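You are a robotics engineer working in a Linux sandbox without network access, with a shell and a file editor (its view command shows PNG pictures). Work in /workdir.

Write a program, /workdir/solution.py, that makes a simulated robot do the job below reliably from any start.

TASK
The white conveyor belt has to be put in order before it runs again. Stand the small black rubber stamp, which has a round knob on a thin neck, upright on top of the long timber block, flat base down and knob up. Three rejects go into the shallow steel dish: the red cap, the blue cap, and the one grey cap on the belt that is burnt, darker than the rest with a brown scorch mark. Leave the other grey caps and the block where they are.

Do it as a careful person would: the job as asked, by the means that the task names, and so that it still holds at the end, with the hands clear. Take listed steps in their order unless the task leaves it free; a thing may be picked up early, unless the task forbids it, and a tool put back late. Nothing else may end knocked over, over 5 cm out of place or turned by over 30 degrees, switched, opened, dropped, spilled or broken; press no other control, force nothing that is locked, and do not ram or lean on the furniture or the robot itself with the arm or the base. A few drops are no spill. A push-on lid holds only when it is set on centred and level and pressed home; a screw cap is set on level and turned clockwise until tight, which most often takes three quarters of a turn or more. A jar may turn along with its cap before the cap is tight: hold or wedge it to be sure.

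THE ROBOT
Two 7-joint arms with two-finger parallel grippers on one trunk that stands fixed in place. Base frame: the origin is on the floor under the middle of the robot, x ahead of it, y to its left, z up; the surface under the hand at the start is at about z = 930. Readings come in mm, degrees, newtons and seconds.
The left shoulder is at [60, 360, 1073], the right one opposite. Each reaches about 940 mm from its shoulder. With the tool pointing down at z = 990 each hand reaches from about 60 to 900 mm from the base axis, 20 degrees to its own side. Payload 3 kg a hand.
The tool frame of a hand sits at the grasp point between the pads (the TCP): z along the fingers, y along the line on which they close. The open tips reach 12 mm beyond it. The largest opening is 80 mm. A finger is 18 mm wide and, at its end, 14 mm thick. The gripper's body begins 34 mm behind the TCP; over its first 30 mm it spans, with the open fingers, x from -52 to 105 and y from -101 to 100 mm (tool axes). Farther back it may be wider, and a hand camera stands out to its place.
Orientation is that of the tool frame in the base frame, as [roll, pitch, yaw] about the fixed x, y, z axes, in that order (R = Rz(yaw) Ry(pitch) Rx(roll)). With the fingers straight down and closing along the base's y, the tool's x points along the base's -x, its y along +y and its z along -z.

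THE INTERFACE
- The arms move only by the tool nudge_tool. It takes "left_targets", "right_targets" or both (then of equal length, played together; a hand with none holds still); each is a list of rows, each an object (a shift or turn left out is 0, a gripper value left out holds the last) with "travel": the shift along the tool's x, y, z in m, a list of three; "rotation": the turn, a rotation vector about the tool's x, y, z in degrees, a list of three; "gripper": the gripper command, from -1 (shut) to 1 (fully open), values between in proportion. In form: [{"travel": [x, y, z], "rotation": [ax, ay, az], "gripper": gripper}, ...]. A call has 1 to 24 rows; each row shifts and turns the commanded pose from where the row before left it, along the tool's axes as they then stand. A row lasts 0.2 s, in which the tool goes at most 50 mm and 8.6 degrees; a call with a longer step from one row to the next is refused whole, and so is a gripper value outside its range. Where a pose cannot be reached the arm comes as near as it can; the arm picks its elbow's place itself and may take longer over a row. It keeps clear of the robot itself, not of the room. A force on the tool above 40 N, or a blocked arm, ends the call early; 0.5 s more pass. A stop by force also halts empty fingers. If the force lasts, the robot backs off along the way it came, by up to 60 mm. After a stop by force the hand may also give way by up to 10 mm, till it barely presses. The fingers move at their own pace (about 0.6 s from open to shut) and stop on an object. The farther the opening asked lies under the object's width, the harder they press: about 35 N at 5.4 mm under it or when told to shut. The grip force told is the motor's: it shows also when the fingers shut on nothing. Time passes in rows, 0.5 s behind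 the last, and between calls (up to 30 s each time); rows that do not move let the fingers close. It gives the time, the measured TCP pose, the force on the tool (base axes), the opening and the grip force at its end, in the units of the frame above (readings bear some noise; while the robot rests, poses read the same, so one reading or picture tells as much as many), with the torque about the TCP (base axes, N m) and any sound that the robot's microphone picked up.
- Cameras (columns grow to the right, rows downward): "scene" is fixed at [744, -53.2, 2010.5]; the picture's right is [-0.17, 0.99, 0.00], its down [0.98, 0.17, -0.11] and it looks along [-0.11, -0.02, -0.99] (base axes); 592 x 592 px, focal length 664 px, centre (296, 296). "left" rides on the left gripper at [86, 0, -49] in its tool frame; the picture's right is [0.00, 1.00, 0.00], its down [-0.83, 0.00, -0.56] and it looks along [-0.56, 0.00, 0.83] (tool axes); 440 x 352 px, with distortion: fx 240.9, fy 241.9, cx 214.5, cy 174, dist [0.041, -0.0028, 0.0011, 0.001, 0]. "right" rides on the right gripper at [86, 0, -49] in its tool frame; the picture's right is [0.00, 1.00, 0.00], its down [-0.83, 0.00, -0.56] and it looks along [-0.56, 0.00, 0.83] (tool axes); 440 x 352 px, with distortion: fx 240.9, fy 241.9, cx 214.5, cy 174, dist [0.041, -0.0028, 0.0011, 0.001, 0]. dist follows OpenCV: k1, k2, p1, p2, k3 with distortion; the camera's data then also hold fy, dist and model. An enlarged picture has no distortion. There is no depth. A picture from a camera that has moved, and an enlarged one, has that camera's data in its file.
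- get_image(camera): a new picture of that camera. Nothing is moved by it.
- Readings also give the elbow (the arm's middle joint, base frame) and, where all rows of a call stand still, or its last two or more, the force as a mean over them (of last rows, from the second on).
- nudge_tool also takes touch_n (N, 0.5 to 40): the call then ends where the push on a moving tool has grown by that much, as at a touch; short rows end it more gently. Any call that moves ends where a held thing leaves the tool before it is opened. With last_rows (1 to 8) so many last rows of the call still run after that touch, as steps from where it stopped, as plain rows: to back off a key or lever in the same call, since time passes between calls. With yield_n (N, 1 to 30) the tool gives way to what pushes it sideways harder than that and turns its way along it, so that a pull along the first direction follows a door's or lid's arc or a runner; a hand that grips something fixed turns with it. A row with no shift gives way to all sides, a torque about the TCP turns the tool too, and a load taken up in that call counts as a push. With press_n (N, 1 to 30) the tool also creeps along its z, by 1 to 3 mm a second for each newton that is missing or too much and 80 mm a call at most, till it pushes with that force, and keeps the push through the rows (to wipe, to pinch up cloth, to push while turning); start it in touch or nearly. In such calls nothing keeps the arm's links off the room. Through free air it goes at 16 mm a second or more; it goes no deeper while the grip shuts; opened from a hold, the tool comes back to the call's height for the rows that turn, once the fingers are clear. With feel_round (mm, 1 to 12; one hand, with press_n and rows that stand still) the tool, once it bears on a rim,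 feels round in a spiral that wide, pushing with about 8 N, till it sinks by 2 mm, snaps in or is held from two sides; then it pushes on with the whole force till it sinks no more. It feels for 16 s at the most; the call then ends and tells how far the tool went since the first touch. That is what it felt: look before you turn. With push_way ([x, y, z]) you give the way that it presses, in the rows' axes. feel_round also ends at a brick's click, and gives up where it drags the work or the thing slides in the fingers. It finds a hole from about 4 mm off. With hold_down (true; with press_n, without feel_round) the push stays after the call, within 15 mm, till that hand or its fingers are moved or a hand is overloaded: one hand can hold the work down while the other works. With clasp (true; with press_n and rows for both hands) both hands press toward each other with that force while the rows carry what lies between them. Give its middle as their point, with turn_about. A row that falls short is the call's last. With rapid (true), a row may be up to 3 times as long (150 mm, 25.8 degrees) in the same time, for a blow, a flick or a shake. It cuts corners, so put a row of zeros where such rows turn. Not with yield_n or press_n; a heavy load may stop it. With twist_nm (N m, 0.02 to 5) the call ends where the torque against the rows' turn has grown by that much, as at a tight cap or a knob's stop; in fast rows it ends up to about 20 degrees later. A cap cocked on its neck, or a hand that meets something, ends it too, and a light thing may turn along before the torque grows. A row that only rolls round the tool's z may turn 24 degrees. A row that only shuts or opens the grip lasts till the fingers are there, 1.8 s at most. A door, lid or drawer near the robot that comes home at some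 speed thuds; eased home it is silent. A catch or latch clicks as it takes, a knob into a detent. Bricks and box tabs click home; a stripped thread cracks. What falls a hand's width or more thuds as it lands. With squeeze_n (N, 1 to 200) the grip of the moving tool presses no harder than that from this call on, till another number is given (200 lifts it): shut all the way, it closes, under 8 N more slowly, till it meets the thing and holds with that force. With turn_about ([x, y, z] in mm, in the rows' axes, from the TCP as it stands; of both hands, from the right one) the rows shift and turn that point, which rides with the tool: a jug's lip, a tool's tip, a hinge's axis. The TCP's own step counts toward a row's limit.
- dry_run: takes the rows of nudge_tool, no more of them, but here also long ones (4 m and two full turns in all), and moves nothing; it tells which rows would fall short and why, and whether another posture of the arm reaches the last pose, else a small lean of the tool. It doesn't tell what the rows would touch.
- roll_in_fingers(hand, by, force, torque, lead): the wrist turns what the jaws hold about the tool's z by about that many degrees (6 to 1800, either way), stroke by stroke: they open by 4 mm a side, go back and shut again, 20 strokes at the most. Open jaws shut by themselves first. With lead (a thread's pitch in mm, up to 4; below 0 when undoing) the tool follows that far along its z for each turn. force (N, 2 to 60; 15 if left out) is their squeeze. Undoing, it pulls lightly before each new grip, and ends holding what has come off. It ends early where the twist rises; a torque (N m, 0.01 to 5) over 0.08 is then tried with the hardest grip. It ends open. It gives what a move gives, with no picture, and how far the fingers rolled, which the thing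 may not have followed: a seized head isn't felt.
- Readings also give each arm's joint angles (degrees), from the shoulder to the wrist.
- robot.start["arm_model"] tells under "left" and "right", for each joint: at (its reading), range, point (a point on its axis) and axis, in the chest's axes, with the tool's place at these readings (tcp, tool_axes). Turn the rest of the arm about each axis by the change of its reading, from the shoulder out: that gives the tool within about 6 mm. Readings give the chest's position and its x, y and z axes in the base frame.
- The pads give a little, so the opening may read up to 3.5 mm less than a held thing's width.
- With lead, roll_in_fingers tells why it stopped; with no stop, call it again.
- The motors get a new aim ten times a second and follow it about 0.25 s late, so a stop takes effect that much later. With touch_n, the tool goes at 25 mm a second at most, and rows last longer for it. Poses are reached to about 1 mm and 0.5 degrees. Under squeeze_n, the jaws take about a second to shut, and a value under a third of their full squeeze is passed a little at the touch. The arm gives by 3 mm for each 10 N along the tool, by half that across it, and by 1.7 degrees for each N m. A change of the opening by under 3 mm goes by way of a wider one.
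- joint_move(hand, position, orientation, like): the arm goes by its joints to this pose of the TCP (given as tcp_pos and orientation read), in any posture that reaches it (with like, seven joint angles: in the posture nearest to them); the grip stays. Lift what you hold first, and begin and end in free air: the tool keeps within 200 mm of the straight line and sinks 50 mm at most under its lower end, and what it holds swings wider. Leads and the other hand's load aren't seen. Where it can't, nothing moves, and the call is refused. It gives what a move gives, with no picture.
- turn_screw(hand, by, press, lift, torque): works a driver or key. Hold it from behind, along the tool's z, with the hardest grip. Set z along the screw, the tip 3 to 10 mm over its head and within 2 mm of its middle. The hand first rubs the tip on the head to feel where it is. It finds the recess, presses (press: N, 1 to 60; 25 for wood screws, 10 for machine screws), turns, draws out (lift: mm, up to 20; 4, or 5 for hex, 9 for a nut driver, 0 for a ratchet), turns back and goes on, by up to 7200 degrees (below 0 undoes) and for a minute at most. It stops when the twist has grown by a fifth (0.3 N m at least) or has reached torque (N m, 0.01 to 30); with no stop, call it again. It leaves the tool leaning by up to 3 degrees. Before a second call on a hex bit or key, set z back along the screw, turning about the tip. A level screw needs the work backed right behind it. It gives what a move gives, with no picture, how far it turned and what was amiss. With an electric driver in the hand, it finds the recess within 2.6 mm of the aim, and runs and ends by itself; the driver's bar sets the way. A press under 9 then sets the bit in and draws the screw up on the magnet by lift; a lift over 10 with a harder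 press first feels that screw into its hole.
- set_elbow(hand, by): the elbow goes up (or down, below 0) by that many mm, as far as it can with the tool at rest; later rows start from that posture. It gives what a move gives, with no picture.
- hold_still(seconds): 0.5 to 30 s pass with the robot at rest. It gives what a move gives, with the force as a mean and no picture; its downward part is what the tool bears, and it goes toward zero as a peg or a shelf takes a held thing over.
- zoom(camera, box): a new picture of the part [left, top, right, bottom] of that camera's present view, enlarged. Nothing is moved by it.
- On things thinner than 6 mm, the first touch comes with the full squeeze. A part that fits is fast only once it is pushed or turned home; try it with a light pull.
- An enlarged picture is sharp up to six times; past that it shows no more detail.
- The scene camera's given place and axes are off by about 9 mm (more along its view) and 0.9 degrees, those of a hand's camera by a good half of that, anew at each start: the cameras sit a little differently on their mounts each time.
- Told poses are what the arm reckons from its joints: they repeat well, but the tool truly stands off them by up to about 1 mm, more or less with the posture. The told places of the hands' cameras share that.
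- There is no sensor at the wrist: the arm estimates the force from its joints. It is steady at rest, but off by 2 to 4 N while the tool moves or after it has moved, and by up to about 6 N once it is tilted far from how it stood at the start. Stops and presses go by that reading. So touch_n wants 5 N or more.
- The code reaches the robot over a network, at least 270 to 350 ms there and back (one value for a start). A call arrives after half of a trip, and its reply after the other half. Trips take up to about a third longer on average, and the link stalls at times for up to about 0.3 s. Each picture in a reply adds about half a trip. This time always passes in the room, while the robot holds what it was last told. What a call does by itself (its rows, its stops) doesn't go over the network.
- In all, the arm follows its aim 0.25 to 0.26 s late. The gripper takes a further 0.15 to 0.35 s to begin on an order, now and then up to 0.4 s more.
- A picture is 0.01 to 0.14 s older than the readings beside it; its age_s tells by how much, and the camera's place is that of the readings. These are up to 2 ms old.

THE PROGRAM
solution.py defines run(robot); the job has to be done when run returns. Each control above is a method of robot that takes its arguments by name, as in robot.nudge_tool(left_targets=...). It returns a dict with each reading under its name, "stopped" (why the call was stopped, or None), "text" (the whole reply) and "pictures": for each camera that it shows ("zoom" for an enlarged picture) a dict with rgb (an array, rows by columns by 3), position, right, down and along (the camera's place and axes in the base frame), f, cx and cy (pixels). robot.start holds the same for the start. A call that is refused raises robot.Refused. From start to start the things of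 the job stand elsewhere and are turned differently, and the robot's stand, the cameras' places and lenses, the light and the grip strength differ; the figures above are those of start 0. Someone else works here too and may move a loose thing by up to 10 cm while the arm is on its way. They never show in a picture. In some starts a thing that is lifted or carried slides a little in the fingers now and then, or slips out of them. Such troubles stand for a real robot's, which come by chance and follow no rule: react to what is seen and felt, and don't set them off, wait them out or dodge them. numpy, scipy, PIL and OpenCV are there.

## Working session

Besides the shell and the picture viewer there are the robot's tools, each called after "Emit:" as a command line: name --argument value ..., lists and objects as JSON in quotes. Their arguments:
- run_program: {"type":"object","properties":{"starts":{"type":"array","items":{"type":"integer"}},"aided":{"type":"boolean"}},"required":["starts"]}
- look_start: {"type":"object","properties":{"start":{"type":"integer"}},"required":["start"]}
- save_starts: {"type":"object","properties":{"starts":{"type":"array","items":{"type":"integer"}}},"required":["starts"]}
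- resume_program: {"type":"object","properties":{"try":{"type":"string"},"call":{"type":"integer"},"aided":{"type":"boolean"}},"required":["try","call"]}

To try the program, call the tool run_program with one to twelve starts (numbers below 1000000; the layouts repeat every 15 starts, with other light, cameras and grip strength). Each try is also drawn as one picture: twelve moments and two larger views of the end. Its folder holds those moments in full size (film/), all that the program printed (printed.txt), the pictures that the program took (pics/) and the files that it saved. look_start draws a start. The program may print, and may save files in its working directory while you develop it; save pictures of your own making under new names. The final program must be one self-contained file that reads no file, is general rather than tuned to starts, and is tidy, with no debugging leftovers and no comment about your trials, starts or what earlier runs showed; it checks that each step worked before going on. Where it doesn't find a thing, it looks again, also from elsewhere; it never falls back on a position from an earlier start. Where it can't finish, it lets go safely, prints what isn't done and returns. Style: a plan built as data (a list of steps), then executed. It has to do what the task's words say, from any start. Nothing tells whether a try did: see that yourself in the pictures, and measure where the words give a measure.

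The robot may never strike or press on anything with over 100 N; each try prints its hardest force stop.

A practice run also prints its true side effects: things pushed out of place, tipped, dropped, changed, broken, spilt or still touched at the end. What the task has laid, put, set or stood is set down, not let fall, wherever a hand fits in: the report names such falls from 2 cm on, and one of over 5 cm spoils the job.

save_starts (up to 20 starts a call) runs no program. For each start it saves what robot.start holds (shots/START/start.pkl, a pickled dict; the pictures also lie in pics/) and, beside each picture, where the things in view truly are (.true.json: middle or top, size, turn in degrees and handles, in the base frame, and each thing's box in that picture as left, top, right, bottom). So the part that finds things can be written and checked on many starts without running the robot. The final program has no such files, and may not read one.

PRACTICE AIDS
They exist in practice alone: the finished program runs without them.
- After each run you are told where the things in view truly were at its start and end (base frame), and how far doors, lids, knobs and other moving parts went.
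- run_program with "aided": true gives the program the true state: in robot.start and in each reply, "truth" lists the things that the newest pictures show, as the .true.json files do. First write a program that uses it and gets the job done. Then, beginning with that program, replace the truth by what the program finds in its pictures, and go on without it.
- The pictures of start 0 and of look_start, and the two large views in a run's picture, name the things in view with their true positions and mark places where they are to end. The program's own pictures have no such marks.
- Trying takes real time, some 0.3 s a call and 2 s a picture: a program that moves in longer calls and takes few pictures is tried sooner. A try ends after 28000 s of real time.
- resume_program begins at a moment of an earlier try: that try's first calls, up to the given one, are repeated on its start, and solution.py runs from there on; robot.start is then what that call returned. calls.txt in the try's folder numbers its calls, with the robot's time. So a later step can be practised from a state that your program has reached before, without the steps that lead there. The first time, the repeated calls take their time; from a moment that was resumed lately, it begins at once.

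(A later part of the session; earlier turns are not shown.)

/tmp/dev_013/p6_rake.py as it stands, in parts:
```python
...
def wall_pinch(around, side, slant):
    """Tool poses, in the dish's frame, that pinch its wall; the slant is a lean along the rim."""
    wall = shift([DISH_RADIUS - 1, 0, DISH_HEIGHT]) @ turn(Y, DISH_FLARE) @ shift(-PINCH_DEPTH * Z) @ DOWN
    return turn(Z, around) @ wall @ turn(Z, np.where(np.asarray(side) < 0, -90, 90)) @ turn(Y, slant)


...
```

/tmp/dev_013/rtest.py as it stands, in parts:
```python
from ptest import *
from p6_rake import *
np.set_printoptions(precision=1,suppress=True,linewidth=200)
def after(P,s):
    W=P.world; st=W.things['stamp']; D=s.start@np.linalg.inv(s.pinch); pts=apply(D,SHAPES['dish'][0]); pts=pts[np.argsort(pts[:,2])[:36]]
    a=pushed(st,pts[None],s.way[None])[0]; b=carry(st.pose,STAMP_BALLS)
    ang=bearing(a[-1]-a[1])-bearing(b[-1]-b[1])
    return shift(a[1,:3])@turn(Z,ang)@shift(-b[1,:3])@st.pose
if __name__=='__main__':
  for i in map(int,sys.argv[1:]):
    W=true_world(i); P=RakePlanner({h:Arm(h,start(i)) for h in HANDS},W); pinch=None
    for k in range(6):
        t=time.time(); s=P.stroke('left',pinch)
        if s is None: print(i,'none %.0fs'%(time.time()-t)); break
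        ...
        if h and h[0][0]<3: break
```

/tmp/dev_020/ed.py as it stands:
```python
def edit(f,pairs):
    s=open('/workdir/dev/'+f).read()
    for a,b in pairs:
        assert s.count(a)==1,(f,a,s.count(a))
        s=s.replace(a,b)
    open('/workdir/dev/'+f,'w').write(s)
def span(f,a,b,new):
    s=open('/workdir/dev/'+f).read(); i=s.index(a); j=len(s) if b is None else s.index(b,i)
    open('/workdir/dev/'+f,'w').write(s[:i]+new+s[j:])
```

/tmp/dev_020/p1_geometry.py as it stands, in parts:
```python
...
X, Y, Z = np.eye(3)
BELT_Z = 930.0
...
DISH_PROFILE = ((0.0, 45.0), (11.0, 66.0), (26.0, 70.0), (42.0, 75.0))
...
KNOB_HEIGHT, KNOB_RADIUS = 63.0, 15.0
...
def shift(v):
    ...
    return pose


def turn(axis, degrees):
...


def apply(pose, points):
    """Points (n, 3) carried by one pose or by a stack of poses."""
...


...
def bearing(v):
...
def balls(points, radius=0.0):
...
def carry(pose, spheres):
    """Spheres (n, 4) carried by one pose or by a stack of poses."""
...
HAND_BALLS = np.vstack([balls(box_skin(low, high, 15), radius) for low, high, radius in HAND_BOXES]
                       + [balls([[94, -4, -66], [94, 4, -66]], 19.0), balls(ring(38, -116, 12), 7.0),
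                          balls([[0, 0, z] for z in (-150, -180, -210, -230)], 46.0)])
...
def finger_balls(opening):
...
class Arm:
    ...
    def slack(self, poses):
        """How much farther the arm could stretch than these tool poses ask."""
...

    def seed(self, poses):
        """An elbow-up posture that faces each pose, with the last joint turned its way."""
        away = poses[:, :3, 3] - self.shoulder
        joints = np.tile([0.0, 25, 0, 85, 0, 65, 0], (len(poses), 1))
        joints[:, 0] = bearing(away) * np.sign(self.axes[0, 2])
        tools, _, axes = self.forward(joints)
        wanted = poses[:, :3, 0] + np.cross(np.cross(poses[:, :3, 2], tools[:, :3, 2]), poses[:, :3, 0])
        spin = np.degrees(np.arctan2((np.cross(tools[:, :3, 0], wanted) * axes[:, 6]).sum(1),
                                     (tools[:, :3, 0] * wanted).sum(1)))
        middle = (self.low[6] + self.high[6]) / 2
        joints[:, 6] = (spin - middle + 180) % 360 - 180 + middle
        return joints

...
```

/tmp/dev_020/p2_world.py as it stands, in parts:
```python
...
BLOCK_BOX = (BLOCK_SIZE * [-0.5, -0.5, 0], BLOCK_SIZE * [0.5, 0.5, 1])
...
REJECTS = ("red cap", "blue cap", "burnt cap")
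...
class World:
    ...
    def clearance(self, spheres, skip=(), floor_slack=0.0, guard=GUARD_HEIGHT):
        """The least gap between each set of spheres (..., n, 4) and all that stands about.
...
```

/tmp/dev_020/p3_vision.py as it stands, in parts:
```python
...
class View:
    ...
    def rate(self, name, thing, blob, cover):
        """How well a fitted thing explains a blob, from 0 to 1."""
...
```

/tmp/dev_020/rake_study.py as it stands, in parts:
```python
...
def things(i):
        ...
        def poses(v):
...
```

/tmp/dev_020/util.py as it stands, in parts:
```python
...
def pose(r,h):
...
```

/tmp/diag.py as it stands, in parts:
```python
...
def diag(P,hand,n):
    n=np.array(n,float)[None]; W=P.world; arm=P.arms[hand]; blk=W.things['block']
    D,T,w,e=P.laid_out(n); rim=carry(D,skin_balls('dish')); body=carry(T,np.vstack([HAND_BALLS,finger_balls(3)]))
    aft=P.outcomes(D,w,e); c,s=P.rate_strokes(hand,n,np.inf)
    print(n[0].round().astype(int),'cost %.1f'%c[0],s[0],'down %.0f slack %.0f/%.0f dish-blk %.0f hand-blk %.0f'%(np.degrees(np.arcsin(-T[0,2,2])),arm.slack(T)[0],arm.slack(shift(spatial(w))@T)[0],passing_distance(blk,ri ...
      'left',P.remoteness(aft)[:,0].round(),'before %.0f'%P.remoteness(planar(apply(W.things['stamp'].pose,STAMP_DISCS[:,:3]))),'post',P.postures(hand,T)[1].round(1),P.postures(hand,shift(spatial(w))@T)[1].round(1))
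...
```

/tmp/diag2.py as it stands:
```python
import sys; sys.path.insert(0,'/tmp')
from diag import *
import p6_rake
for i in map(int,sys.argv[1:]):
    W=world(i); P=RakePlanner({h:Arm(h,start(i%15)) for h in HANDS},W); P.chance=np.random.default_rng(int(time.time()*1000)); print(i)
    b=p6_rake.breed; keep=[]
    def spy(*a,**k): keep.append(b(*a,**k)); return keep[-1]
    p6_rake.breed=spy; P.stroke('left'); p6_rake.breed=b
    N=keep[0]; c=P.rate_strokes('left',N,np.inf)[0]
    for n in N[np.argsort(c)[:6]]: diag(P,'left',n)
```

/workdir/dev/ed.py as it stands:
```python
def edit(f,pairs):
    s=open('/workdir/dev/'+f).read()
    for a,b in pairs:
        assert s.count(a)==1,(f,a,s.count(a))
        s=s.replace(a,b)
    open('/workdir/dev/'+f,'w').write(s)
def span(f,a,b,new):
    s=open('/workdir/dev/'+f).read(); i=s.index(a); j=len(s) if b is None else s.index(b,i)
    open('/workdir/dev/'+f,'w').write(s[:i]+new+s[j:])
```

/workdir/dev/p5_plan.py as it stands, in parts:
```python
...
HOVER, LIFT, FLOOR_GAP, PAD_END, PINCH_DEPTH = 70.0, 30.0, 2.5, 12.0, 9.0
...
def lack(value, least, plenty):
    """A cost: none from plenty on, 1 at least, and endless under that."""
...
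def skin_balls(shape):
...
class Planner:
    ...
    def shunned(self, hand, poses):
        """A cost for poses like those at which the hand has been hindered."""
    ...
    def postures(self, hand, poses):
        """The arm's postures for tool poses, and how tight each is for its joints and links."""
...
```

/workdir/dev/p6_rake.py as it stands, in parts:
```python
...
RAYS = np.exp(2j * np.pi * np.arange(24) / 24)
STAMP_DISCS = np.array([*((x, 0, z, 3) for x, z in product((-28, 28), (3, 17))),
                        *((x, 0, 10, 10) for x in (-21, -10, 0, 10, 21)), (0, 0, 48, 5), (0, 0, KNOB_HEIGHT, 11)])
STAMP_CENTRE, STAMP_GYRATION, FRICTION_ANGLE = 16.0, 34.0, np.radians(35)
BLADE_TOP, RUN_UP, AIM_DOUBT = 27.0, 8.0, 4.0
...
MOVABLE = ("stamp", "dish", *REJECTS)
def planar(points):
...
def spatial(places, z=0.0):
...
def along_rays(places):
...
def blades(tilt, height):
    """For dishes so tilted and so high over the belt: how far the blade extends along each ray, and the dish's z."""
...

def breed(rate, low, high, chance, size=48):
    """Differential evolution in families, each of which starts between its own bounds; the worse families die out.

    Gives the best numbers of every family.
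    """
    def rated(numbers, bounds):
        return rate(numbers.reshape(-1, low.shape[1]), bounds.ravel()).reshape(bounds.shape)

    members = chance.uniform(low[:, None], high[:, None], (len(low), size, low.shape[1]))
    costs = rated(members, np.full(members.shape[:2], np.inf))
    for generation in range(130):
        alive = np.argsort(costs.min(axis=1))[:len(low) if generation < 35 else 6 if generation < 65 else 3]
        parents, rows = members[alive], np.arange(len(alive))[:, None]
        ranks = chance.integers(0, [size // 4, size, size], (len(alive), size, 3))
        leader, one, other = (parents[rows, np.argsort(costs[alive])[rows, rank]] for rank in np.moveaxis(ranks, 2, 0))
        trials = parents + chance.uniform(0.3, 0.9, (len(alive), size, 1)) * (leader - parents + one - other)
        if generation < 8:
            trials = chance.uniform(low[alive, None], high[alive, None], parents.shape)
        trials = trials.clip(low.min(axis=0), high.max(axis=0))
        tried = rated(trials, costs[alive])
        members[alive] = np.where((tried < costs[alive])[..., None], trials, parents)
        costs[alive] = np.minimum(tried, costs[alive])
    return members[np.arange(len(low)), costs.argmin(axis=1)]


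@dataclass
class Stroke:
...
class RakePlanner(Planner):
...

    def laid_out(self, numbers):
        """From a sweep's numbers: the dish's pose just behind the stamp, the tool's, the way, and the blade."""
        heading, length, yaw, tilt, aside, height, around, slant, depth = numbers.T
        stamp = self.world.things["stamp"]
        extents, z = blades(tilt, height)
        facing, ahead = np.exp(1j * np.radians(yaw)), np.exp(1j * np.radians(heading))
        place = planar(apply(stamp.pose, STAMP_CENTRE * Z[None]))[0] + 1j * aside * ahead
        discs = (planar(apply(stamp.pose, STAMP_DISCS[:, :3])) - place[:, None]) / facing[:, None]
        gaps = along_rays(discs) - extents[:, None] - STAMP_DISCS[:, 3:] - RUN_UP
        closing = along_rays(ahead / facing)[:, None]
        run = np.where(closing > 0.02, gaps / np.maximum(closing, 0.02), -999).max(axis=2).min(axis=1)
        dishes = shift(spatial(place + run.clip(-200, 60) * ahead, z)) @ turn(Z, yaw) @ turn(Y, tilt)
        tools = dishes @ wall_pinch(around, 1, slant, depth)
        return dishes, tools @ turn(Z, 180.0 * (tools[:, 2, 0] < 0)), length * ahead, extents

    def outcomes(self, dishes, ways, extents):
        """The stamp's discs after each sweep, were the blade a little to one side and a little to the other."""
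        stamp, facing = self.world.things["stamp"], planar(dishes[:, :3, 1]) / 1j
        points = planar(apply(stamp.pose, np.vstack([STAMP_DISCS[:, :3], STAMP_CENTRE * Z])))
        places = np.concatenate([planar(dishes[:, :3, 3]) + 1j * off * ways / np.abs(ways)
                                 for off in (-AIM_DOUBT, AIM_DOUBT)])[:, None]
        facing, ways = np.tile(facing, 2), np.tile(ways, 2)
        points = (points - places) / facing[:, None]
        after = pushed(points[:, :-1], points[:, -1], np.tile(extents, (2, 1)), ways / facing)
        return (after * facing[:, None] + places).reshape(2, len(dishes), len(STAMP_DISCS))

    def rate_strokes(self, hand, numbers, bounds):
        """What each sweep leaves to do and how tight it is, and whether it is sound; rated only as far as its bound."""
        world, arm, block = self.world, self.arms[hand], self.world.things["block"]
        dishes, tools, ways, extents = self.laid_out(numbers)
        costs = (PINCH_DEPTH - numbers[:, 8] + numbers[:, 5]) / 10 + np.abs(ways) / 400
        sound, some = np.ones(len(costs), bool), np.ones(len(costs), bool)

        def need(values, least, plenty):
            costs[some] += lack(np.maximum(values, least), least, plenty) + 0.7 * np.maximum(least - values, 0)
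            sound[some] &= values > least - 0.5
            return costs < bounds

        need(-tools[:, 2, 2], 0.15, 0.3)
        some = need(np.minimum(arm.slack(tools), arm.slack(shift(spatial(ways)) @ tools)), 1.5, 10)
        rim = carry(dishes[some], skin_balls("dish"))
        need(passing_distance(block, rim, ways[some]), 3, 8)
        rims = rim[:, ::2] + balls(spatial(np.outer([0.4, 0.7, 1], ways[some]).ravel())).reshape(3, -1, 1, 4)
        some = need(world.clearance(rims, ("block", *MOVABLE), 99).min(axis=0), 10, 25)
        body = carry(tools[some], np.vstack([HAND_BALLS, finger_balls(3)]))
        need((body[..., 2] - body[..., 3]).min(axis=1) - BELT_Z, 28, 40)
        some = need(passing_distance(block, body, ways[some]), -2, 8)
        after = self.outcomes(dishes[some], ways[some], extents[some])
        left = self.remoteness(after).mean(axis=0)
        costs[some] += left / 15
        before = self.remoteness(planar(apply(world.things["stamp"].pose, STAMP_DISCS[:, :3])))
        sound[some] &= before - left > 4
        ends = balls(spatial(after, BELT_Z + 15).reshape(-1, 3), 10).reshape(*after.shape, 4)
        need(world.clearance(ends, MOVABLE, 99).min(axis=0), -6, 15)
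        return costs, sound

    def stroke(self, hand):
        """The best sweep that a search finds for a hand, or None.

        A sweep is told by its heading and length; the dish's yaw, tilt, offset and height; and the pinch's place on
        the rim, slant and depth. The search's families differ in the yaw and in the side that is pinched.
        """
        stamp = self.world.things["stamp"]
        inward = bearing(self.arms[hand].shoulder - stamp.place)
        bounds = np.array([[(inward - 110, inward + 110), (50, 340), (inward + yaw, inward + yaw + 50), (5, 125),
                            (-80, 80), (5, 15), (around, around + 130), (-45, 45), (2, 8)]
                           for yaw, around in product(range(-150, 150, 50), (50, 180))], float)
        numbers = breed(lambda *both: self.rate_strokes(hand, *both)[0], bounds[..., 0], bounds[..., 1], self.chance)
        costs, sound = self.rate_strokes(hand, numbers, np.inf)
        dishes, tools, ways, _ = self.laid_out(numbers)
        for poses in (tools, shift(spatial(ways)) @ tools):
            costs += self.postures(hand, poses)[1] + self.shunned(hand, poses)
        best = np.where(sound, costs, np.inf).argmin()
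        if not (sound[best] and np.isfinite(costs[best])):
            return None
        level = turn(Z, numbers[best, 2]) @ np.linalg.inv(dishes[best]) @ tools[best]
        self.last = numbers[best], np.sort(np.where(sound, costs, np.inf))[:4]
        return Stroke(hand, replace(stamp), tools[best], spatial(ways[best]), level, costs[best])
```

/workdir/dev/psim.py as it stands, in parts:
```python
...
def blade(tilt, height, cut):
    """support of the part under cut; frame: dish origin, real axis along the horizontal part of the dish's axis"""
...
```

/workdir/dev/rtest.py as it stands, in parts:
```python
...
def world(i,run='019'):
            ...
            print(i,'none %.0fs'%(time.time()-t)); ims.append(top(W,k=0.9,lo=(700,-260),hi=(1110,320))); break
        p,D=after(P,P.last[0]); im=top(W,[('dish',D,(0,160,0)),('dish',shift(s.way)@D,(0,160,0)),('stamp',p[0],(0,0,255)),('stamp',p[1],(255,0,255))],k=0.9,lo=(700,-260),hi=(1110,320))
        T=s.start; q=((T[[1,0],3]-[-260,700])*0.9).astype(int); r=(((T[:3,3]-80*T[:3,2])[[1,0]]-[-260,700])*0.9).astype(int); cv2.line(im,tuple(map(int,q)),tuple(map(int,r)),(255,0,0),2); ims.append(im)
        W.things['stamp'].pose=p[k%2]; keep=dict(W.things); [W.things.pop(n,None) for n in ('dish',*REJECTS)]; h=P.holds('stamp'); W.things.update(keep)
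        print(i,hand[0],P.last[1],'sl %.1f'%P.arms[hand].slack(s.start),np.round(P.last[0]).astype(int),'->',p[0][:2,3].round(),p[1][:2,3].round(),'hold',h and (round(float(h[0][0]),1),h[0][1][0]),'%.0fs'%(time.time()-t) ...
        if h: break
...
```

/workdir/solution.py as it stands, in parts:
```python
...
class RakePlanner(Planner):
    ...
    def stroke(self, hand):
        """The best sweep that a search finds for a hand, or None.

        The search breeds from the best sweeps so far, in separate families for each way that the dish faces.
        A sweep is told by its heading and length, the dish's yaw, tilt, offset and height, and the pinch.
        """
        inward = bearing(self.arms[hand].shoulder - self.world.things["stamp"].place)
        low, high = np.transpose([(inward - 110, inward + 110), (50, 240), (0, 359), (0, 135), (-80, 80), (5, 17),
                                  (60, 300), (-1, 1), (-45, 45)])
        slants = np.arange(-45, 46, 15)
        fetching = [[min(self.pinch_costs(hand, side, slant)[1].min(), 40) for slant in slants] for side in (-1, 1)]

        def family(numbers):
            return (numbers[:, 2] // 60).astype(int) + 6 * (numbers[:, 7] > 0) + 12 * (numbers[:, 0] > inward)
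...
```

```bash
cd /workdir/dev; cat > /tmp/e.py <<'E'
from ed import *
edit('p1_geometry.py',[('''    def seed(self, poses):''','''    def wrist_freedom(self, poses):
        """About how many degrees the last joint has left when the arm stretches out to these tool poses."""
        roll = self.side * bearing(apply(np.linalg.inv(poses), self.shoulder[None])[..., 0, :])
        return (self.high[6] - self.low[6]) / 2 - np.abs((roll - (self.low[6] + self.high[6]) / 2 + 180) % 360 - 180)

    def seed(self, poses):''')])
span('p6_rake.py','def breed','@dataclass','''def breed(rate, low, high, chance, size=48):
    """Differential evolution in families, each of which starts between its own bounds; the worse families die out.

    Gives the numbers of every family's best members.
    """
    def rated(numbers, bounds):
        return rate(numbers.reshape(-1, low.shape[1]), bounds.ravel()).reshape(bounds.shape)

    members = chance.uniform(low[:, None], high[:, None], (len(low), size, low.shape[1]))
    costs = rated(members, np.full(members.shape[:2], np.inf))
    for generation in range(160):
        alive = np.argsort(costs.min(axis=1))[:len(low) if generation < 45 else 6 if generation < 80 else 4]
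        parents, rows = members[alive], np.arange(len(alive))[:, None]
        ranks = chance.integers(0, [size // 4, size, size], (len(alive), size, 3))
        leader, one, other = (parents[rows, np.argsort(costs[alive])[rows, rank]] for rank in np.moveaxis(ranks, 2, 0))
        trials = parents + chance.uniform(0.3, 0.9, (len(alive), size, 1)) * (leader - parents + one - other)
        if generation < 8:
            trials = chance.uniform(low[alive, None], high[alive, None], parents.shape)
        trials = trials.clip(low.min(axis=0), high.max(axis=0))
        tried = rated(trials, costs[alive])
        members[alive] = np.where((tried < costs[alive])[..., None], trials, parents)
        costs[alive] = np.minimum(tried, costs[alive])
    return members[np.arange(len(low))[:, None], costs.argsort(axis=1)[:, :size // 4]].reshape(-1, low.shape[1])


''')
span('p6_rake.py','    def laid_out','    def outcomes','''    def laid_out(self, numbers):
        """From a sweep's numbers: the dish's pose just behind the stamp, the tool's, the way, and the blade."""
        heading, length, yaw, tilt, share, height, around, slant, depth, flip = numbers.T
        stamp = self.world.things["stamp"]
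        extents, z = blades(tilt, height)
        facing, ahead = np.exp(1j * np.radians(yaw)), np.exp(1j * np.radians(heading))
        across = np.maximum(1 - np.abs(np.angle(RAYS * (1j * facing / ahead)[:, None] / RAYS[1] ** 0)) / np.angle(RAYS[1]), 0)
        left, right = (extents * across).sum(axis=1), (extents * np.roll(across, len(RAYS) // 2, axis=1)).sum(axis=1)
        place = planar(apply(stamp.pose, STAMP_CENTRE * Z[None]))[0] + 1j * ahead * (right - share * (left + right))
        discs = (planar(apply(stamp.pose, STAMP_DISCS[:, :3])) - place[:, None]) / facing[:, None]
        gaps = along_rays(discs) - extents[:, None] - STAMP_DISCS[:, 3:] - RUN_UP
        closing = along_rays(ahead / facing)[:, None]
        run = np.where(closing > 0.02, gaps / np.maximum(closing, 0.02), -999).max(axis=2).min(axis=1)
        dishes = shift(spatial(place + run.clip(-200, 60) * ahead, z)) @ turn(Z, yaw) @ turn(Y, tilt)
        tools = dishes @ wall_pinch(around, 1, slant, depth) @ turn(Z, 180.0 * (flip > 0))
        return dishes, tools, length * ahead, extents

'''.replace(' / RAYS[1] ** 0',''))
edit('p6_rake.py',[('''        need(-tools[:, 2, 2], 0.15, 0.3)
        some = need(np.minimum(arm.slack(tools), arm.slack(shift(spatial(ways)) @ tools)), 1.5, 10)
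''','''        ends = np.array([tools, shift(spatial(ways)) @ tools])
        need(np.degrees(np.arcsin(-tools[:, 2, 2])), 12, 25)
        need(arm.wrist_freedom(ends).min(axis=0) / 4, 4, 8)
        some = need(arm.slack(ends).min(axis=0), 1.5, 10)
'''),('''        sound[some] &= before - left > 4
        ends = balls(spatial(after, BELT_Z + 15).reshape(-1, 3), 10).reshape(*after.shape, 4)
        need(world.clearance(ends, MOVABLE, 99).min(axis=0), -6, 15)
''','''        need((before - left) / 2, 4, 10)
        after = balls(spatial(after, BELT_Z + 15).reshape(-1, 3), 10).reshape(*after.shape, 4)
        need(world.clearance(after, MOVABLE, 99).min(axis=0), -6, 15)
'''),('(-80, 80), (5, 15), (around, around + 130), (-45, 45), (2, 8)]','(-0.1, 1.1), (5, 15), (around, around + 130), (-45, 45), (2, 8), (-1, 1)]'),('(5, 125)','(30, 115)')])
E
./py /tmp/e.py; sed -i 's/for n in N\[np.argsort(c)\[:6\]\]/for n in N[::12][np.argsort(c[::12])[:5]]/' /tmp/diag2.py; sed -i 's/n\[0\].round().astype(int)/(n[0]*[1,1,1,1,100,1,1,1,1,10]).round().astype(int)/' /tmp/diag.py;  export OMP_NUM_THREADS=1; time (./py /tmp/diag2.py 40 40 31 > /tmp/o1.txt &  ./py /tmp/diag2.py 35 35 31 > /tmp/o2.txt; wait); cat /tmp/o1.txt /tmp/o2.txt
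```

```text
40
[ 99  51 146  78 -10   5 242 -38   8  10] cost 31.3 False down 52 slack 46/60 dish-blk -7 hand-blk 15 left [280. 280.] before 280 post [0.] [0.]
[ 98  50 146  78 -10   5 170  -3   8  10] cost 31.3 False down 28 slack 98/116 dish-blk -7 hand-blk 36 left [280. 280.] before 280 post [0.] [0.]
[ 98  52 146  78 -10   5 126  38   8  10] cost 31.4 False down 50 slack 72/90 dish-blk -7 hand-blk 19 left [280. 280.] before 280 post [0.] [0.1]
[197  50 146  67 110   5 176 -44   8   0] cost 31.9 False down 25 slack 68/107 dish-blk -8 hand-blk 28 left [280. 280.] before 280 post [0.] [0.]
[195  89 146  75 110   8 224  -1   8   9] cost 32.0 False down 28 slack 55/136 dish-blk -8 hand-blk 21 left [280. 280.] before 280 post [0.] [0.]
40
[236 337 199 104 -10  15 252 -33   2  -8] cost 23.3 False down 22 slack 3/40 dish-blk -15 hand-blk -8 left [0. 9.] before 280 post [2.] [1.8]
[193  50 146  79 110   5 183 -33   8   7] cost 31.3 False down 26 slack 85/128 dish-blk -7 hand-blk 36 left [280. 280.] before 280 post [0.] [0.]
[ 99  50 146  79 -10   5 153  36   8   9] cost 31.3 False down 38 slack 53/67 dish-blk -7 hand-blk 31 left [280. 280.] before 280 post [0.] [0.]
[ 98  50 146  78 -10   5 173 -10   8  -8] cost 31.3 False down 26 slack 98/117 dish-blk -7 hand-blk 36 left [280. 280.] before 280 post [0.1] [0.2]
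[195  50 146  78 110   5 168  -9   8  -9] cost 31.4 False down 26 slack 93/137 dish-blk -7 hand-blk 35 left [280. 280.] before 280 post [0.1] [0.3]
31
[191  50 242  60 -10   5 283 -27   8  -2] cost 21.2 False down 49 slack 15/52 dish-blk 10 hand-blk 18 left [250. 250.] before 250 post [0.7] [0.6]
[194  50 245  41 -10   5 212  34   8  10] cost 21.2 False down 32 slack 11/48 dish-blk 12 hand-blk 10 left [250. 250.] before 250 post [0.9] [0.4]
[186  50 250  65 -10   5 284 -41   8  -9] cost 21.2 False down 56 slack 11/51 dish-blk 8 hand-blk 22 left [250. 250.] before 250 post [0.2] [0.2]
[192 220 254  50  -2   5 204  41   8 -10] cost 21.6 False down 25 slack 10/164 dish-blk 9 hand-blk 12 left [250. 250.] before 250 post [1.5] [1.4]
[275  87 132  89 100  12 103  44   8  -1] cost 22.0 False down 47 slack 66/25 dish-blk 8 hand-blk 7 left [250. 250.] before 250 post [0.] [0.]
35
[244 310 217  80 -10   5 234  -1   2  -7] cost 10.2 False down 21 slack 2/22 dish-blk -4 hand-blk -2 left [0. 0.] before 270 post [2.1] [1.]
[107  50 154  78 -10   5 116  16   8  -9] cost 31.0 False down 34 slack 147/173 dish-blk -8 hand-blk 12 left [270. 270.] before 270 post [0.1] [0.2]
[204  59 154  78 110   5 250 -36   8   1] cost 31.1 False down 51 slack 74/126 dish-blk -8 hand-blk 9 left [270. 270.] before 270 post [0.] [0.]
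[203  59 154  78 110   5 282 -45   6  10] cost 31.4 False down 51 slack 44/99 dish-blk -8 hand-blk 14 left [270. 270.] before 270 post [0.1] [0.]
[200 209 154  78 110   5 109  14   8  10] cost 31.5 False down 30 slack 146/306 dish-blk -8 hand-blk 9 left [270. 270.] before 270 post [0.4] [0.1]
35
[244 325 218  86 -10   9 235  -8   8   0] cost 12.7 False down 20 slack 3/9 dish-blk -9 hand-blk 0 left [0. 0.] before 270 post [2.] [1.9]
[244 337 226  74 -10  14 232  12   4  -2] cost 13.0 False down 16 slack 1/16 dish-blk -7 hand-blk -1 left [1. 0.] before 270 post [2.1] [2.]
[ 98  50 148  91  72  11 111  44   4 -10] cost 21.0 True down 46 slack 8/30 dish-blk 8 hand-blk 2 left [256. 264.] before 270 post [0.1] [0.]
[202  52 154  78 110   5  77  30   8  10] cost 31.0 False down 37 slack 147/187 dish-blk -8 hand-blk 11 left [270. 270.] before 270 post [0.3] [0.3]
[102  50 154  66 -10   5 170  38   8  -3] cost 31.7 False down 38 slack 41/52 dish-blk -9 hand-blk 27 left [270. 270.] before 270 post [0.] [0.]
31
[192  50 239  59 -10   5 209  28   8   0] cost 21.2 False down 26 slack 12/50 dish-blk 10 hand-blk 21 left [250. 250.] before 250 post [0.9] [0.4]
[191  50 244  49 -10   5 212  36   8   2] cost 21.2 False down 25 slack 22/60 dish-blk 8 hand-blk 11 left [250. 250.] before 250 post [0.9] [0.6]
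[193  50 242  52  -9   5 284 -44   8  -1] cost 21.2 False down 66 slack 10/49 dish-blk 11 hand-blk 12 left [250. 250.] before 250 post [0.] [0.]
[194  52 256  50   7   5 203  43   8  -8] cost 21.2 False down 23 slack 10/48 dish-blk 8 hand-blk 10 left [250. 250.] before 250 post [1.7] [0.8]
[276  64 137  88  90  14 115  45   8  10] cost 22.3 False down 49 slack 40/12 dish-blk 7 hand-blk 8 left [250. 250.] before 250 post [0.4] [0.1]
real	0m26.085s
user	0m47.204s
sys	0m2.846s
```

```bash
cd /workdir/dev; cat > /tmp/e.py <<'E'
from ed import *
edit('p6_rake.py',[('across = np.maximum(1 - np.abs(np.angle(RAYS * (1j * facing / ahead)[:, None])) / np.angle(RAYS[1]), 0)','across = np.maximum(1 - np.abs(np.angle(np.outer(facing / (1j * ahead), RAYS))) / np.angle(RAYS[1]), 0)')])
E
./py /tmp/e.py; export OMP_NUM_THREADS=1; time (./py /tmp/diag2.py 40 40 31 > /tmp/o1.txt &  ./py /tmp/diag2.py 35 35 31 > /tmp/o2.txt; wait); cat /tmp/o1.txt /tmp/o2.txt
```

```text
40
[236 322 125  81  47  15  96  20   2  -2] cost 12.3 False down 30 slack -9/40 dish-blk 8 hand-blk 2 left [0. 0.] before 280 post [inf] [0.7]
[240 272 127  89  43  15  98  25   2  -2] cost 14.3 False down 28 slack 0/31 dish-blk 3 hand-blk -2 left [96. 96.] before 280 post [2.2] [0.1]
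[239 262 138  94  55  14  97  34   2  -1] cost 14.5 True down 32 slack 2/32 dish-blk 5 hand-blk -2 left [136. 136.] before 280 post [2.] [0.1]
[239 281 138  89  67  15  98  30   2   0] cost 14.9 True down 32 slack 2/30 dish-blk 4 hand-blk 1 left [175. 125.] before 280 post [2.] [0.3]
[236 291 196 101  42  15 260 -37   2  -5] cost 22.2 False down 28 slack 2/53 dish-blk -17 hand-blk -6 left [0. 0.] before 280 post [2.] [1.2]
40
[236 320 125  81  47  15  96  20   2  -4] cost 12.2 False down 30 slack -8/40 dish-blk 7 hand-blk 2 left [0. 0.] before 280 post [inf] [0.7]
[240 253 138  93  55  15  97  33   2  -5] cost 14.1 True down 32 slack 2/29 dish-blk 5 hand-blk -0 left [135. 135.] before 280 post [2.] [0.1]
[240 252 138  93  55  15  97  33   2  -9] cost 14.2 True down 31 slack 2/29 dish-blk 5 hand-blk -1 left [136. 136.] before 280 post [2.] [0.1]
[241 278 137  94  50  15  99  33   2  -8] cost 14.3 True down 31 slack 1/25 dish-blk 4 hand-blk -2 left [133. 131.] before 280 post [2.] [0.1]
[238 162 140  90  76  14  98  30   3  -2] cost 17.1 True down 32 slack 2/33 dish-blk 4 hand-blk -1 left [194. 171.] before 280 post [2.] [0.]
31
[222 293 195 112  -9  15 231 -31   2  -5] cost 5.7 True down 12 slack 2/99 dish-blk 6 hand-blk -1 left [0. 0.] before 250 post [2.7] [2.]
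[248 309 132  90  29  15 106  30   8   1] cost 6.9 False down 34 slack 5/8 dish-blk 6 hand-blk -1 left [0. 0.] before 250 post [inf] [0.9]
[246 340 132  83  25  15 111  17   6   8] cost 9.1 False down 29 slack 2/7 dish-blk 6 hand-blk -4 left [0. 0.] before 250 post [inf] [1.6]
[221 241 198 107   8   7 230 -25   6  -9] cost 10.4 False down 13 slack -5/88 dish-blk 3 hand-blk -2 left [0. 7.] before 250 post [inf] [2.]
[225 177 126  93  58  11  96  37   2  -9] cost 14.0 True down 35 slack 4/90 dish-blk 7 hand-blk -2 left [155. 147.] before 250 post [2.] [0.3]
35
[244 340 122  85  31  12  97  28   5  -2] cost 4.0 True down 35 slack 9/48 dish-blk 7 hand-blk 2 left [29.  0.] before 270 post [1.] [0.]
[242 340 137  79  51  15 119  14   2   8] cost 6.4 True down 31 slack 9/47 dish-blk 8 hand-blk -2 left [22. 22.] before 270 post [inf] [0.]
[248 340 142  76  32  13 112  11   2  10] cost 6.6 True down 31 slack 3/4 dish-blk 18 hand-blk -2 left [52.  0.] before 270 post [2.4] [2.]
[244 292 212  88  18   6 236 -10   3  -8] cost 7.1 False down 19 slack 2/20 dish-blk 3 hand-blk -3 left [19. 23.] before 270 post [2.] [1.4]
[245 253 139  80  44  15 111  20   5   1] cost 10.4 True down 34 slack 7/37 dish-blk 15 hand-blk 1 left [93. 93.] before 270 post [2.1] [0.]
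35
[243 340 124  84  31  12  98  27   2  -9] cost 3.6 True down 35 slack 10/50 dish-blk 8 hand-blk 3 left [17.  0.] before 270 post [0.9] [0.]
[242 340 138  81  52  15 115  20   3   0] cost 6.2 True down 35 slack 7/46 dish-blk 8 hand-blk 1 left [23. 23.] before 270 post [inf] [0.]
[244 318 212  88  17   6 236 -11   2  -4] cost 6.5 True down 20 slack 2/13 dish-blk 4 hand-blk -2 left [10. 37.] before 270 post [2.1] [1.8]
[244 307 212  87  18   8 237 -10   3   0] cost 6.7 True down 20 slack 2/18 dish-blk 3 hand-blk -2 left [12. 32.] before 270 post [2.1] [1.4]
[242 340 136  79  43  14 107  22   5  10] cost 7.3 False down 37 slack 3/42 dish-blk 11 hand-blk 1 left [21. 22.] before 270 post [inf] [0.]
31
[221 296 193 110  -9  15 235 -33   2  -4] cost 5.2 True down 16 slack 2/108 dish-blk 6 hand-blk -0 left [0. 0.] before 250 post [2.6] [1.9]
[222 296 193 109  -9  15 235 -32   2   0] cost 5.2 True down 16 slack 2/105 dish-blk 6 hand-blk -0 left [0. 0.] before 250 post [2.6] [1.7]
[222 335 194 108  -7  15 236 -31   2  -6] cost 5.4 True down 16 slack 2/111 dish-blk 6 hand-blk -1 left [0. 0.] before 250 post [2.5] [2.]
[248 314 134  88  24  15 106  31   2  10] cost 6.5 False down 36 slack 5/6 dish-blk 6 hand-blk 2 left [0. 0.] before 250 post [inf] [1.]
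[247 323 133  88  27  15 106  30   3   8] cost 6.6 False down 35 slack 5/8 dish-blk 6 hand-blk 1 left [0. 0.] before 250 post [inf] [0.8]
real	0m23.842s
user	0m44.068s
sys	0m2.726s
```

```bash
cd /workdir/dev; cat > p6_rake.py <<'E'
from p5_plan import *


# ---------------------------------------------------------------- planning to draw in a stamp that no hand reaches
#
# The empty dish serves as a rake: pinched by its wall and stood on edge, it reaches past the fingers.
# Its blade is the part that is low enough to meet the lying stamp. Places on the belt are complex numbers here.

RAYS = np.exp(2j * np.pi * np.arange(24) / 24)
STAMP_DISCS = np.array([*((x, 0, z, 3) for x, z in product((-28, 28), (3, 17))),
                        *((x, 0, 10, 10) for x in (-21, -10, 0, 10, 21)), (0, 0, 48, 5), (0, 0, KNOB_HEIGHT, 11)])
STAMP_CENTRE, STAMP_GYRATION = 16.0, 34.0
BLADE_TOP, RUN_UP = 26.0, 8.0
AIM_ERRORS, FRICTION_ANGLES = np.array([-4.0, 0.0, 4.0]), np.radians([36, 22, 36])
EASY_REACH, PASSING_ROOM, DETOUR = 790.0, 40.0, 0.6
SEARCH_STAGES = ((12, 45, 0.6), (6, 35, 1.2), (4, 70, 3.0))
MOVABLE = ("stamp", "dish", *REJECTS)


def planar(points):
    return points[..., 0] + 1j * points[..., 1]


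def spatial(places, z=0.0):
    return np.stack(np.broadcast_arrays(places.real, places.imag, z), axis=-1)


def along_rays(places):
    return np.stack([places.real, places.imag], axis=-1) @ np.array([RAYS.real, RAYS.imag])


def blades(tilt, height):
    """For dishes so tilted and so high over the belt: how far the blade extends along each ray, and the dish's z."""
    sine, cosine = np.sin(np.radians(tilt))[:, None], np.cos(np.radians(tilt))[:, None]
    z, radius = np.array(DISH_PROFILE).T
    lows = z * cosine - radius * sine
    room = BLADE_TOP - height[:, None] - lows + lows.min(axis=1, keepdims=True)
    angles = np.arccos(np.clip(1 - room / (radius * sine), -1, 1))[..., None] * np.linspace(-1, 1, 9)
    arcs = (z * sine)[..., None] + radius[:, None] * (np.cos(angles) * cosine[..., None] + 1j * np.sin(angles))
    extents = np.where(room[..., None] >= 0, along_rays(arcs).max(axis=2), -999).max(axis=1)
    return extents, BELT_Z + height - lows.min(axis=1)


def extent_toward(extents, directions):
    angles = np.abs(np.angle(RAYS / directions[:, None]))
    return (extents * np.maximum(1 - angles / np.angle(RAYS[1]), 0)).sum(axis=1)


def pushed(discs, centre, extents, ways, friction, steps=60):
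    """Where the stamp's discs end after blades have gone their ways: it slides with friction and without momentum."""
    each, radii, step, ahead = np.arange(len(ways)), STAMP_DISCS[:, 3], ways / steps, ways / np.abs(ways)
    for _ in range(steps):
        discs, centre = discs - step[:, None], centre - step
        beyond = along_rays(discs) - extents[:, None]
        gaps = beyond.max(axis=2) - radii
        deepest = gaps.argmin(axis=1)
        normal = RAYS[beyond[each, deepest].argmax(axis=1)]
        lever = 1j * (discs[each, deepest] - radii[deepest] * normal - centre) / STAMP_GYRATION
        sticking = ahead - lever * (lever.conj() * ahead).real / (1 + np.abs(lever) ** 2)
        force = normal * np.exp(1j * np.clip(np.angle(sticking / normal), -friction, friction))
        spin = (lever.conj() * force).real
        size = np.maximum(-gaps[each, deepest], 0) / np.maximum(((force + lever * spin) / normal).real, 0.4)
        turned = (discs - centre[:, None]) * np.exp(1j * size * spin / STAMP_GYRATION)[:, None]
        centre = centre + size * force
        discs = centre[:, None] + turned
    return discs + ways[:, None]


def passing_distance(block, spheres, ways):
    """The least gap to the block that each set of spheres has as it goes its level way."""
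    points, axis = spheres[..., :3] - block.place, planar(block.pose[:3, 0])
    half = (ways / axis)[:, None] / 2
    places, across = planar(points) / axis + half, 1j * half / np.abs(half)
    length, width, height = BLOCK_BOX[1]
    breadth = length * np.abs(across.real) + width * np.abs(across.imag)
    aside = np.max([np.abs(places.real) - np.abs(half.real) - length, np.abs(places.imag) - np.abs(half.imag) - width,
                    np.abs((places / across).real) - breadth], axis=0)
    over = points[..., 2] - height
    gaps = np.where((aside > 0) & (over > 0), np.hypot(aside, over), np.maximum(aside, over))
    return (gaps - spheres[..., 3]).min(axis=1)


def breed(rate, low, high, chance, size=48):
    """Differential evolution in families, each of which starts between its own bounds; gives their best members.

    From stage to stage the worse families die out, and rate is told to be stricter.
    """
    def rated(numbers, bounds, strictness):
        return rate(numbers.reshape(-1, low.shape[1]), bounds.ravel(), strictness).reshape(bounds.shape)

    members = chance.uniform(low[:, None], high[:, None], (len(low), size, low.shape[1]))
    for families, generations, strictness in SEARCH_STAGES:
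        costs = rated(members, np.full(members.shape[:2], np.inf), strictness)
        alive, rows = costs.min(axis=1).argsort()[:families], np.arange(families)[:, None]
        members, costs = members[alive], costs[alive]
        for _ in range(generations):
            ranked = members[rows, costs.argsort(axis=1)]
            leader, one, other = (ranked[rows, chance.integers(0, among, costs.shape)]
                                  for among in (size // 4, size, size))
            trials = members + chance.uniform(0.3, 0.9, (families, size, 1)) * (leader - members + one - other)
            trials = trials.clip(low.min(axis=0), high.max(axis=0))
            tried = rated(trials, costs, strictness)
            members, costs = np.where((tried < costs)[..., None], trials, members), np.minimum(tried, costs)
    return members[rows, costs.argsort(axis=1)[:, :size // 4]].reshape(-1, low.shape[1])


@dataclass
class Stroke:
    """One straight sweep of the dish, planned for a stamp that lies just so."""
    hand: str
    stamp: Thing
    start: np.ndarray
    way: np.ndarray
    hold: np.ndarray
    cost: float

    @property
    def lane(self):
        return self.stamp.place + np.outer(np.linspace(0, 1, 8), self.way)


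class RakePlanner(Planner):
    def __init__(self, arms, world):
        super().__init__(arms, world)
        self.chance = np.random.default_rng(0)

    def remoteness(self, discs):
        """How far a stamp, given by its discs, has to go for an easy grasp: inward, and aside to pass the block."""
        middle, block = (discs[..., :4].mean(axis=-1) + 2 * discs[..., -1]).ravel() / 3, self.world.things["block"]
        sphere, needs = balls(spatial(middle, -999))[:, None], []
        for arm in self.arms.values():
            inward = planar(arm.shoulder) - middle
            aside = np.maximum(PASSING_ROOM - passing_distance(block, sphere, 250 * inward / np.abs(inward)), 0)
            needs.append(np.maximum(np.abs(inward) - EASY_REACH, 0) + DETOUR * aside)
        return np.min(needs, axis=0).reshape(discs.shape[:-1])

    def swung_up(self, hand, pose, height):
        """A pose raised by turning the whole arm about its shoulder, which keeps it as much in reach."""
        shoulder = self.arms[hand].shoulder
        away = pose[:3, 3] - shoulder
        swing = turn(np.cross(away, Z), np.degrees(height / np.linalg.norm(away)))
        return shift(shoulder) @ swing @ shift(-shoulder) @ pose

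    def laid_out(self, numbers):
        """From a sweep's numbers: the dish's pose just behind the stamp, the tool's, the way, and the blade."""
        heading, length, yaw, tilt, share, height, around, slant, depth, flip = numbers.T
        stamp = self.world.things["stamp"]
        extents, z = blades(tilt, height)
        facing, ahead = np.exp(1j * np.radians(yaw)), np.exp(1j * np.radians(heading))
        left, right = (extent_toward(extents, side * ahead / facing) for side in (1j, -1j))
        place = planar(apply(stamp.pose, STAMP_CENTRE * Z[None]))[0] + 1j * ahead * (right - share * (left + right))
        discs = (planar(apply(stamp.pose, STAMP_DISCS[:, :3])) - place[:, None]) / facing[:, None]
        gaps = along_rays(discs) - extents[:, None] - STAMP_DISCS[:, 3:] - RUN_UP
        closing = along_rays(ahead / facing)[:, None]
        run = np.where(closing > 0.02, gaps / np.maximum(closing, 0.02), -999).max(axis=2).min(axis=1)
        dishes = shift(spatial(place + run.clip(-200, 60) * ahead, z)) @ turn(Z, yaw) @ turn(Y, tilt)
        tools = dishes @ wall_pinch(around, 1, slant, depth) @ turn(Z, 180.0 * (flip > 0))
        return dishes, tools, length * ahead, extents

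    def outcomes(self, dishes, ways, extents):
        """The stamp's discs after each sweep, for each of a few errors of aim and frictions."""
        points = planar(apply(self.world.things["stamp"].pose, np.vstack([STAMP_DISCS[:, :3], STAMP_CENTRE * Z])))
        places = (planar(dishes[:, :3, 3]) + np.outer(AIM_ERRORS, 1j * ways / np.abs(ways))).reshape(-1, 1)
        facing, count = np.tile(planar(dishes[:, :3, 1]) / 1j, len(AIM_ERRORS)), len(AIM_ERRORS)
        points = (points - places) / facing[:, None]
        after = pushed(points[:, :-1], points[:, -1], np.tile(extents, (count, 1)), np.tile(ways, count) / facing,
                       FRICTION_ANGLES.repeat(len(ways)))
        return (after * facing[:, None] + places).reshape(count, len(ways), len(STAMP_DISCS))

    def rate_strokes(self, hand, numbers, bounds=np.inf, strictness=1.0):
        """What each sweep leaves to do and how tight it is, and whether it is sound; rated only as far as its bound."""
        world, arm, block = self.world, self.arms[hand], self.world.things["block"]
        dishes, tools, ways, extents = self.laid_out(numbers)
        costs = (PINCH_DEPTH - numbers[:, 8]) / 6 + (numbers[:, 5] / 13) ** 2 + np.abs(ways) / 400
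        sound, some = np.ones(len(costs), bool), np.ones(len(costs), bool)

        def need(values, least, plenty):
            costs[some] += lack(np.maximum(values, least), least, plenty) + strictness * np.maximum(least - values, 0)
            sound[some] &= values > least - 0.5
            return costs < bounds

        ends = np.array([tools, shift(spatial(ways)) @ tools])
        need(np.degrees(np.arcsin(-tools[:, 2, 2])), 12, 30)
        need(arm.wrist_freedom(ends).min(axis=0) / 4, 6, 10)
        some = need(arm.slack(ends).min(axis=0), 1.5, 10)
        rim = carry(dishes[some], skin_balls("dish"))
        need(passing_distance(block, rim, ways[some]), 3, 8)
        rims = rim[:, ::2] + balls(spatial(np.outer([0.4, 0.7, 1], ways[some]).ravel())).reshape(3, -1, 1, 4)
        some = need(world.clearance(rims, ("block", *MOVABLE), 99).min(axis=0), 10, 25)
        body = carry(tools[some], np.vstack([HAND_BALLS, finger_balls(3)]))
        need((body[..., 2] - body[..., 3]).min(axis=1) - BELT_Z, 28, 40)
        some = need(passing_distance(block, body, ways[some]), -2, 8)
        after = self.outcomes(dishes[some], ways[some], extents[some])
        before = self.remoteness(planar(apply(world.things["stamp"].pose, STAMP_DISCS[:, :3])))
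        left = self.remoteness(after).mean(axis=0)
        costs[some] += left / 15
        need((before - left) / 2, min(4, before / 4), 10)
        after = balls(spatial(after, BELT_Z + 15).reshape(-1, 3), 10).reshape(*after.shape, 4)
        need(world.clearance(after, MOVABLE, 99).min(axis=0), -6, 15)
        return costs, sound

    def stroke(self, hand):
        """The best sweep that a search finds for a hand, or None.

        A sweep is told by its heading and length; the dish's yaw and tilt, the part of its blade that meets the stamp,
        and its height; the pinch's place on the rim, its slant and depth, and which way round the hand is.
        """
        stamp = self.world.things["stamp"]
        inward = bearing(self.arms[hand].shoulder - stamp.place)
        bounds = np.array([[(inward - 110, inward + 110), (50, 340), (inward + yaw, inward + yaw + 40), (30, 115),
                            (0, 1), (5, 15), (around, around + 130), (-45, 45), (2, PINCH_DEPTH), (-1, 1)]
                           for yaw, around in product(range(-120, 120, 40), (50, 180))], float)
        numbers = breed(lambda *given: self.rate_strokes(hand, *given)[0], bounds[..., 0], bounds[..., 1], self.chance)
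        costs, sound = self.rate_strokes(hand, numbers)
        dishes, tools, ways, _ = self.laid_out(numbers)
        for poses in (tools, shift(spatial(ways)) @ tools):
            costs += np.where(sound, self.postures(hand, poses)[1] / 2, np.inf) + self.shunned(hand, poses)
        best = costs.argmin()
        if np.isinf(costs[best]):
            return None
        hold = np.linalg.inv(tools[best]) @ dishes[best]
        self.last = numbers[best], costs[best]  # DEBUG
        return Stroke(hand, replace(stamp), tools[best], spatial(ways[best]), hold, costs[best])
E
python3 - <<'E'
import re
s=open('/workdir/dev/rtest.py').read()
s=s.replace("np.round(P.last[0]).astype(int)","np.round(P.last[0]*[1,1,1,1,100,1,1,1,1,10]).astype(int)").replace("P.last[1],","'%.1f'%P.last[1],").replace("p[0][:2,3].round(),p[1][:2,3].round()","*[q[:2,3].round().astype(int) for q in p]").replace("p[k%2]","p[P.chance.integers(3)]").replace("('stamp',p[1],(255,0,255))","('stamp',p[1],(255,0,255)),('stamp',p[2],(255,0,0))")
open('/workdir/dev/rtest.py','w').write(s)
E
export OMP_NUM_THREADS=1; time (./py rtest.py /tmp/a.png 4 40 31 40 31 > /tmp/o1.txt &  ./py rtest.py /tmp/b.png 4 35 43 35 31 40 > /tmp/o2.txt; wait); cat /tmp/o1.txt /tmp/o2.txt
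```

```text
40 l 15.7 sl 1.5 [240 232 138  93  56  14  99  33   2  -1] -> [942 -94] [947 -95] [ 942 -107] hold [] 12s
40 r 1.1 sl 11.3 [-176  140 -147  108   46    5  243  -44    9   10] -> [ 827 -127] [ 826 -130] [ 822 -127] hold (4.0, 'r') 9s
31 l 9.8 sl 1.5 [221 328 201 106   0  13 233 -23   2  -6] -> [792 -58] [789 -46] [798 -65] hold (0.0, 'r') 11s
40 l 15.0 sl 1.5 [239 310 129  88  50  15  97  25   2 -10] -> [ 920 -140] [ 916 -156] [ 916 -161] hold [] 12s
40 r 0.7 sl 17.6 [-166  135 -169  104   57    5  122   43    9   -8] -> [ 807 -176] [ 803 -163] [ 807 -176] hold (0.6, 'r') 10s
31 l 14.8 sl 5.7 [225 182 127  91  65  11  97  35   3 -10] -> [900  -3] [884 -18] [883 -19] hold [] 11s
31 r 0.9 sl 48.5 [-197  178 -178  104   14    5  114   41    9   -6] -> [738  48] [737  39] [738  54] hold (8.9, 'l') 9s
35 l 8.1 sl 1.7 [242 340 141  72  54  15 116   5   3  10] -> [ 801 -123] [ 802 -122] [ 802 -122] hold (0.8, 'r') 10s
43 l 0.7 sl 22.6 [ 88 216 251  47  94   5 203  33   9   0] -> [829 228] [829 245] [828 255] hold (0.6, 'l') 10s
35 l 4.3 sl 7.6 [244 340 124  82  33  15  91  32   9  -9] -> [ 808 -126] [ 809 -125] [ 799 -104] hold (0.2, 'r') 10s
31 l 11.6 sl 1.5 [221 205 197 105   2  12 235 -26   2  -4] -> [820  34] [827  36] [886  24] hold (0.0, 'r') 11s
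40 l 15.4 sl 1.5 [239 265 136  92  55  15  95  32   2   0] -> [ 940 -100] [946 -97] [ 941 -112] hold [] 11s
40 r 0.6 sl 29.1 [-199  156 -187  107    7    5  114   44    9    4] -> [819 -68] [818 -68] [817 -67] hold (0.7, 'r') 9s
real	1m14.617s
user	2m11.181s
sys	0m4.050s
```

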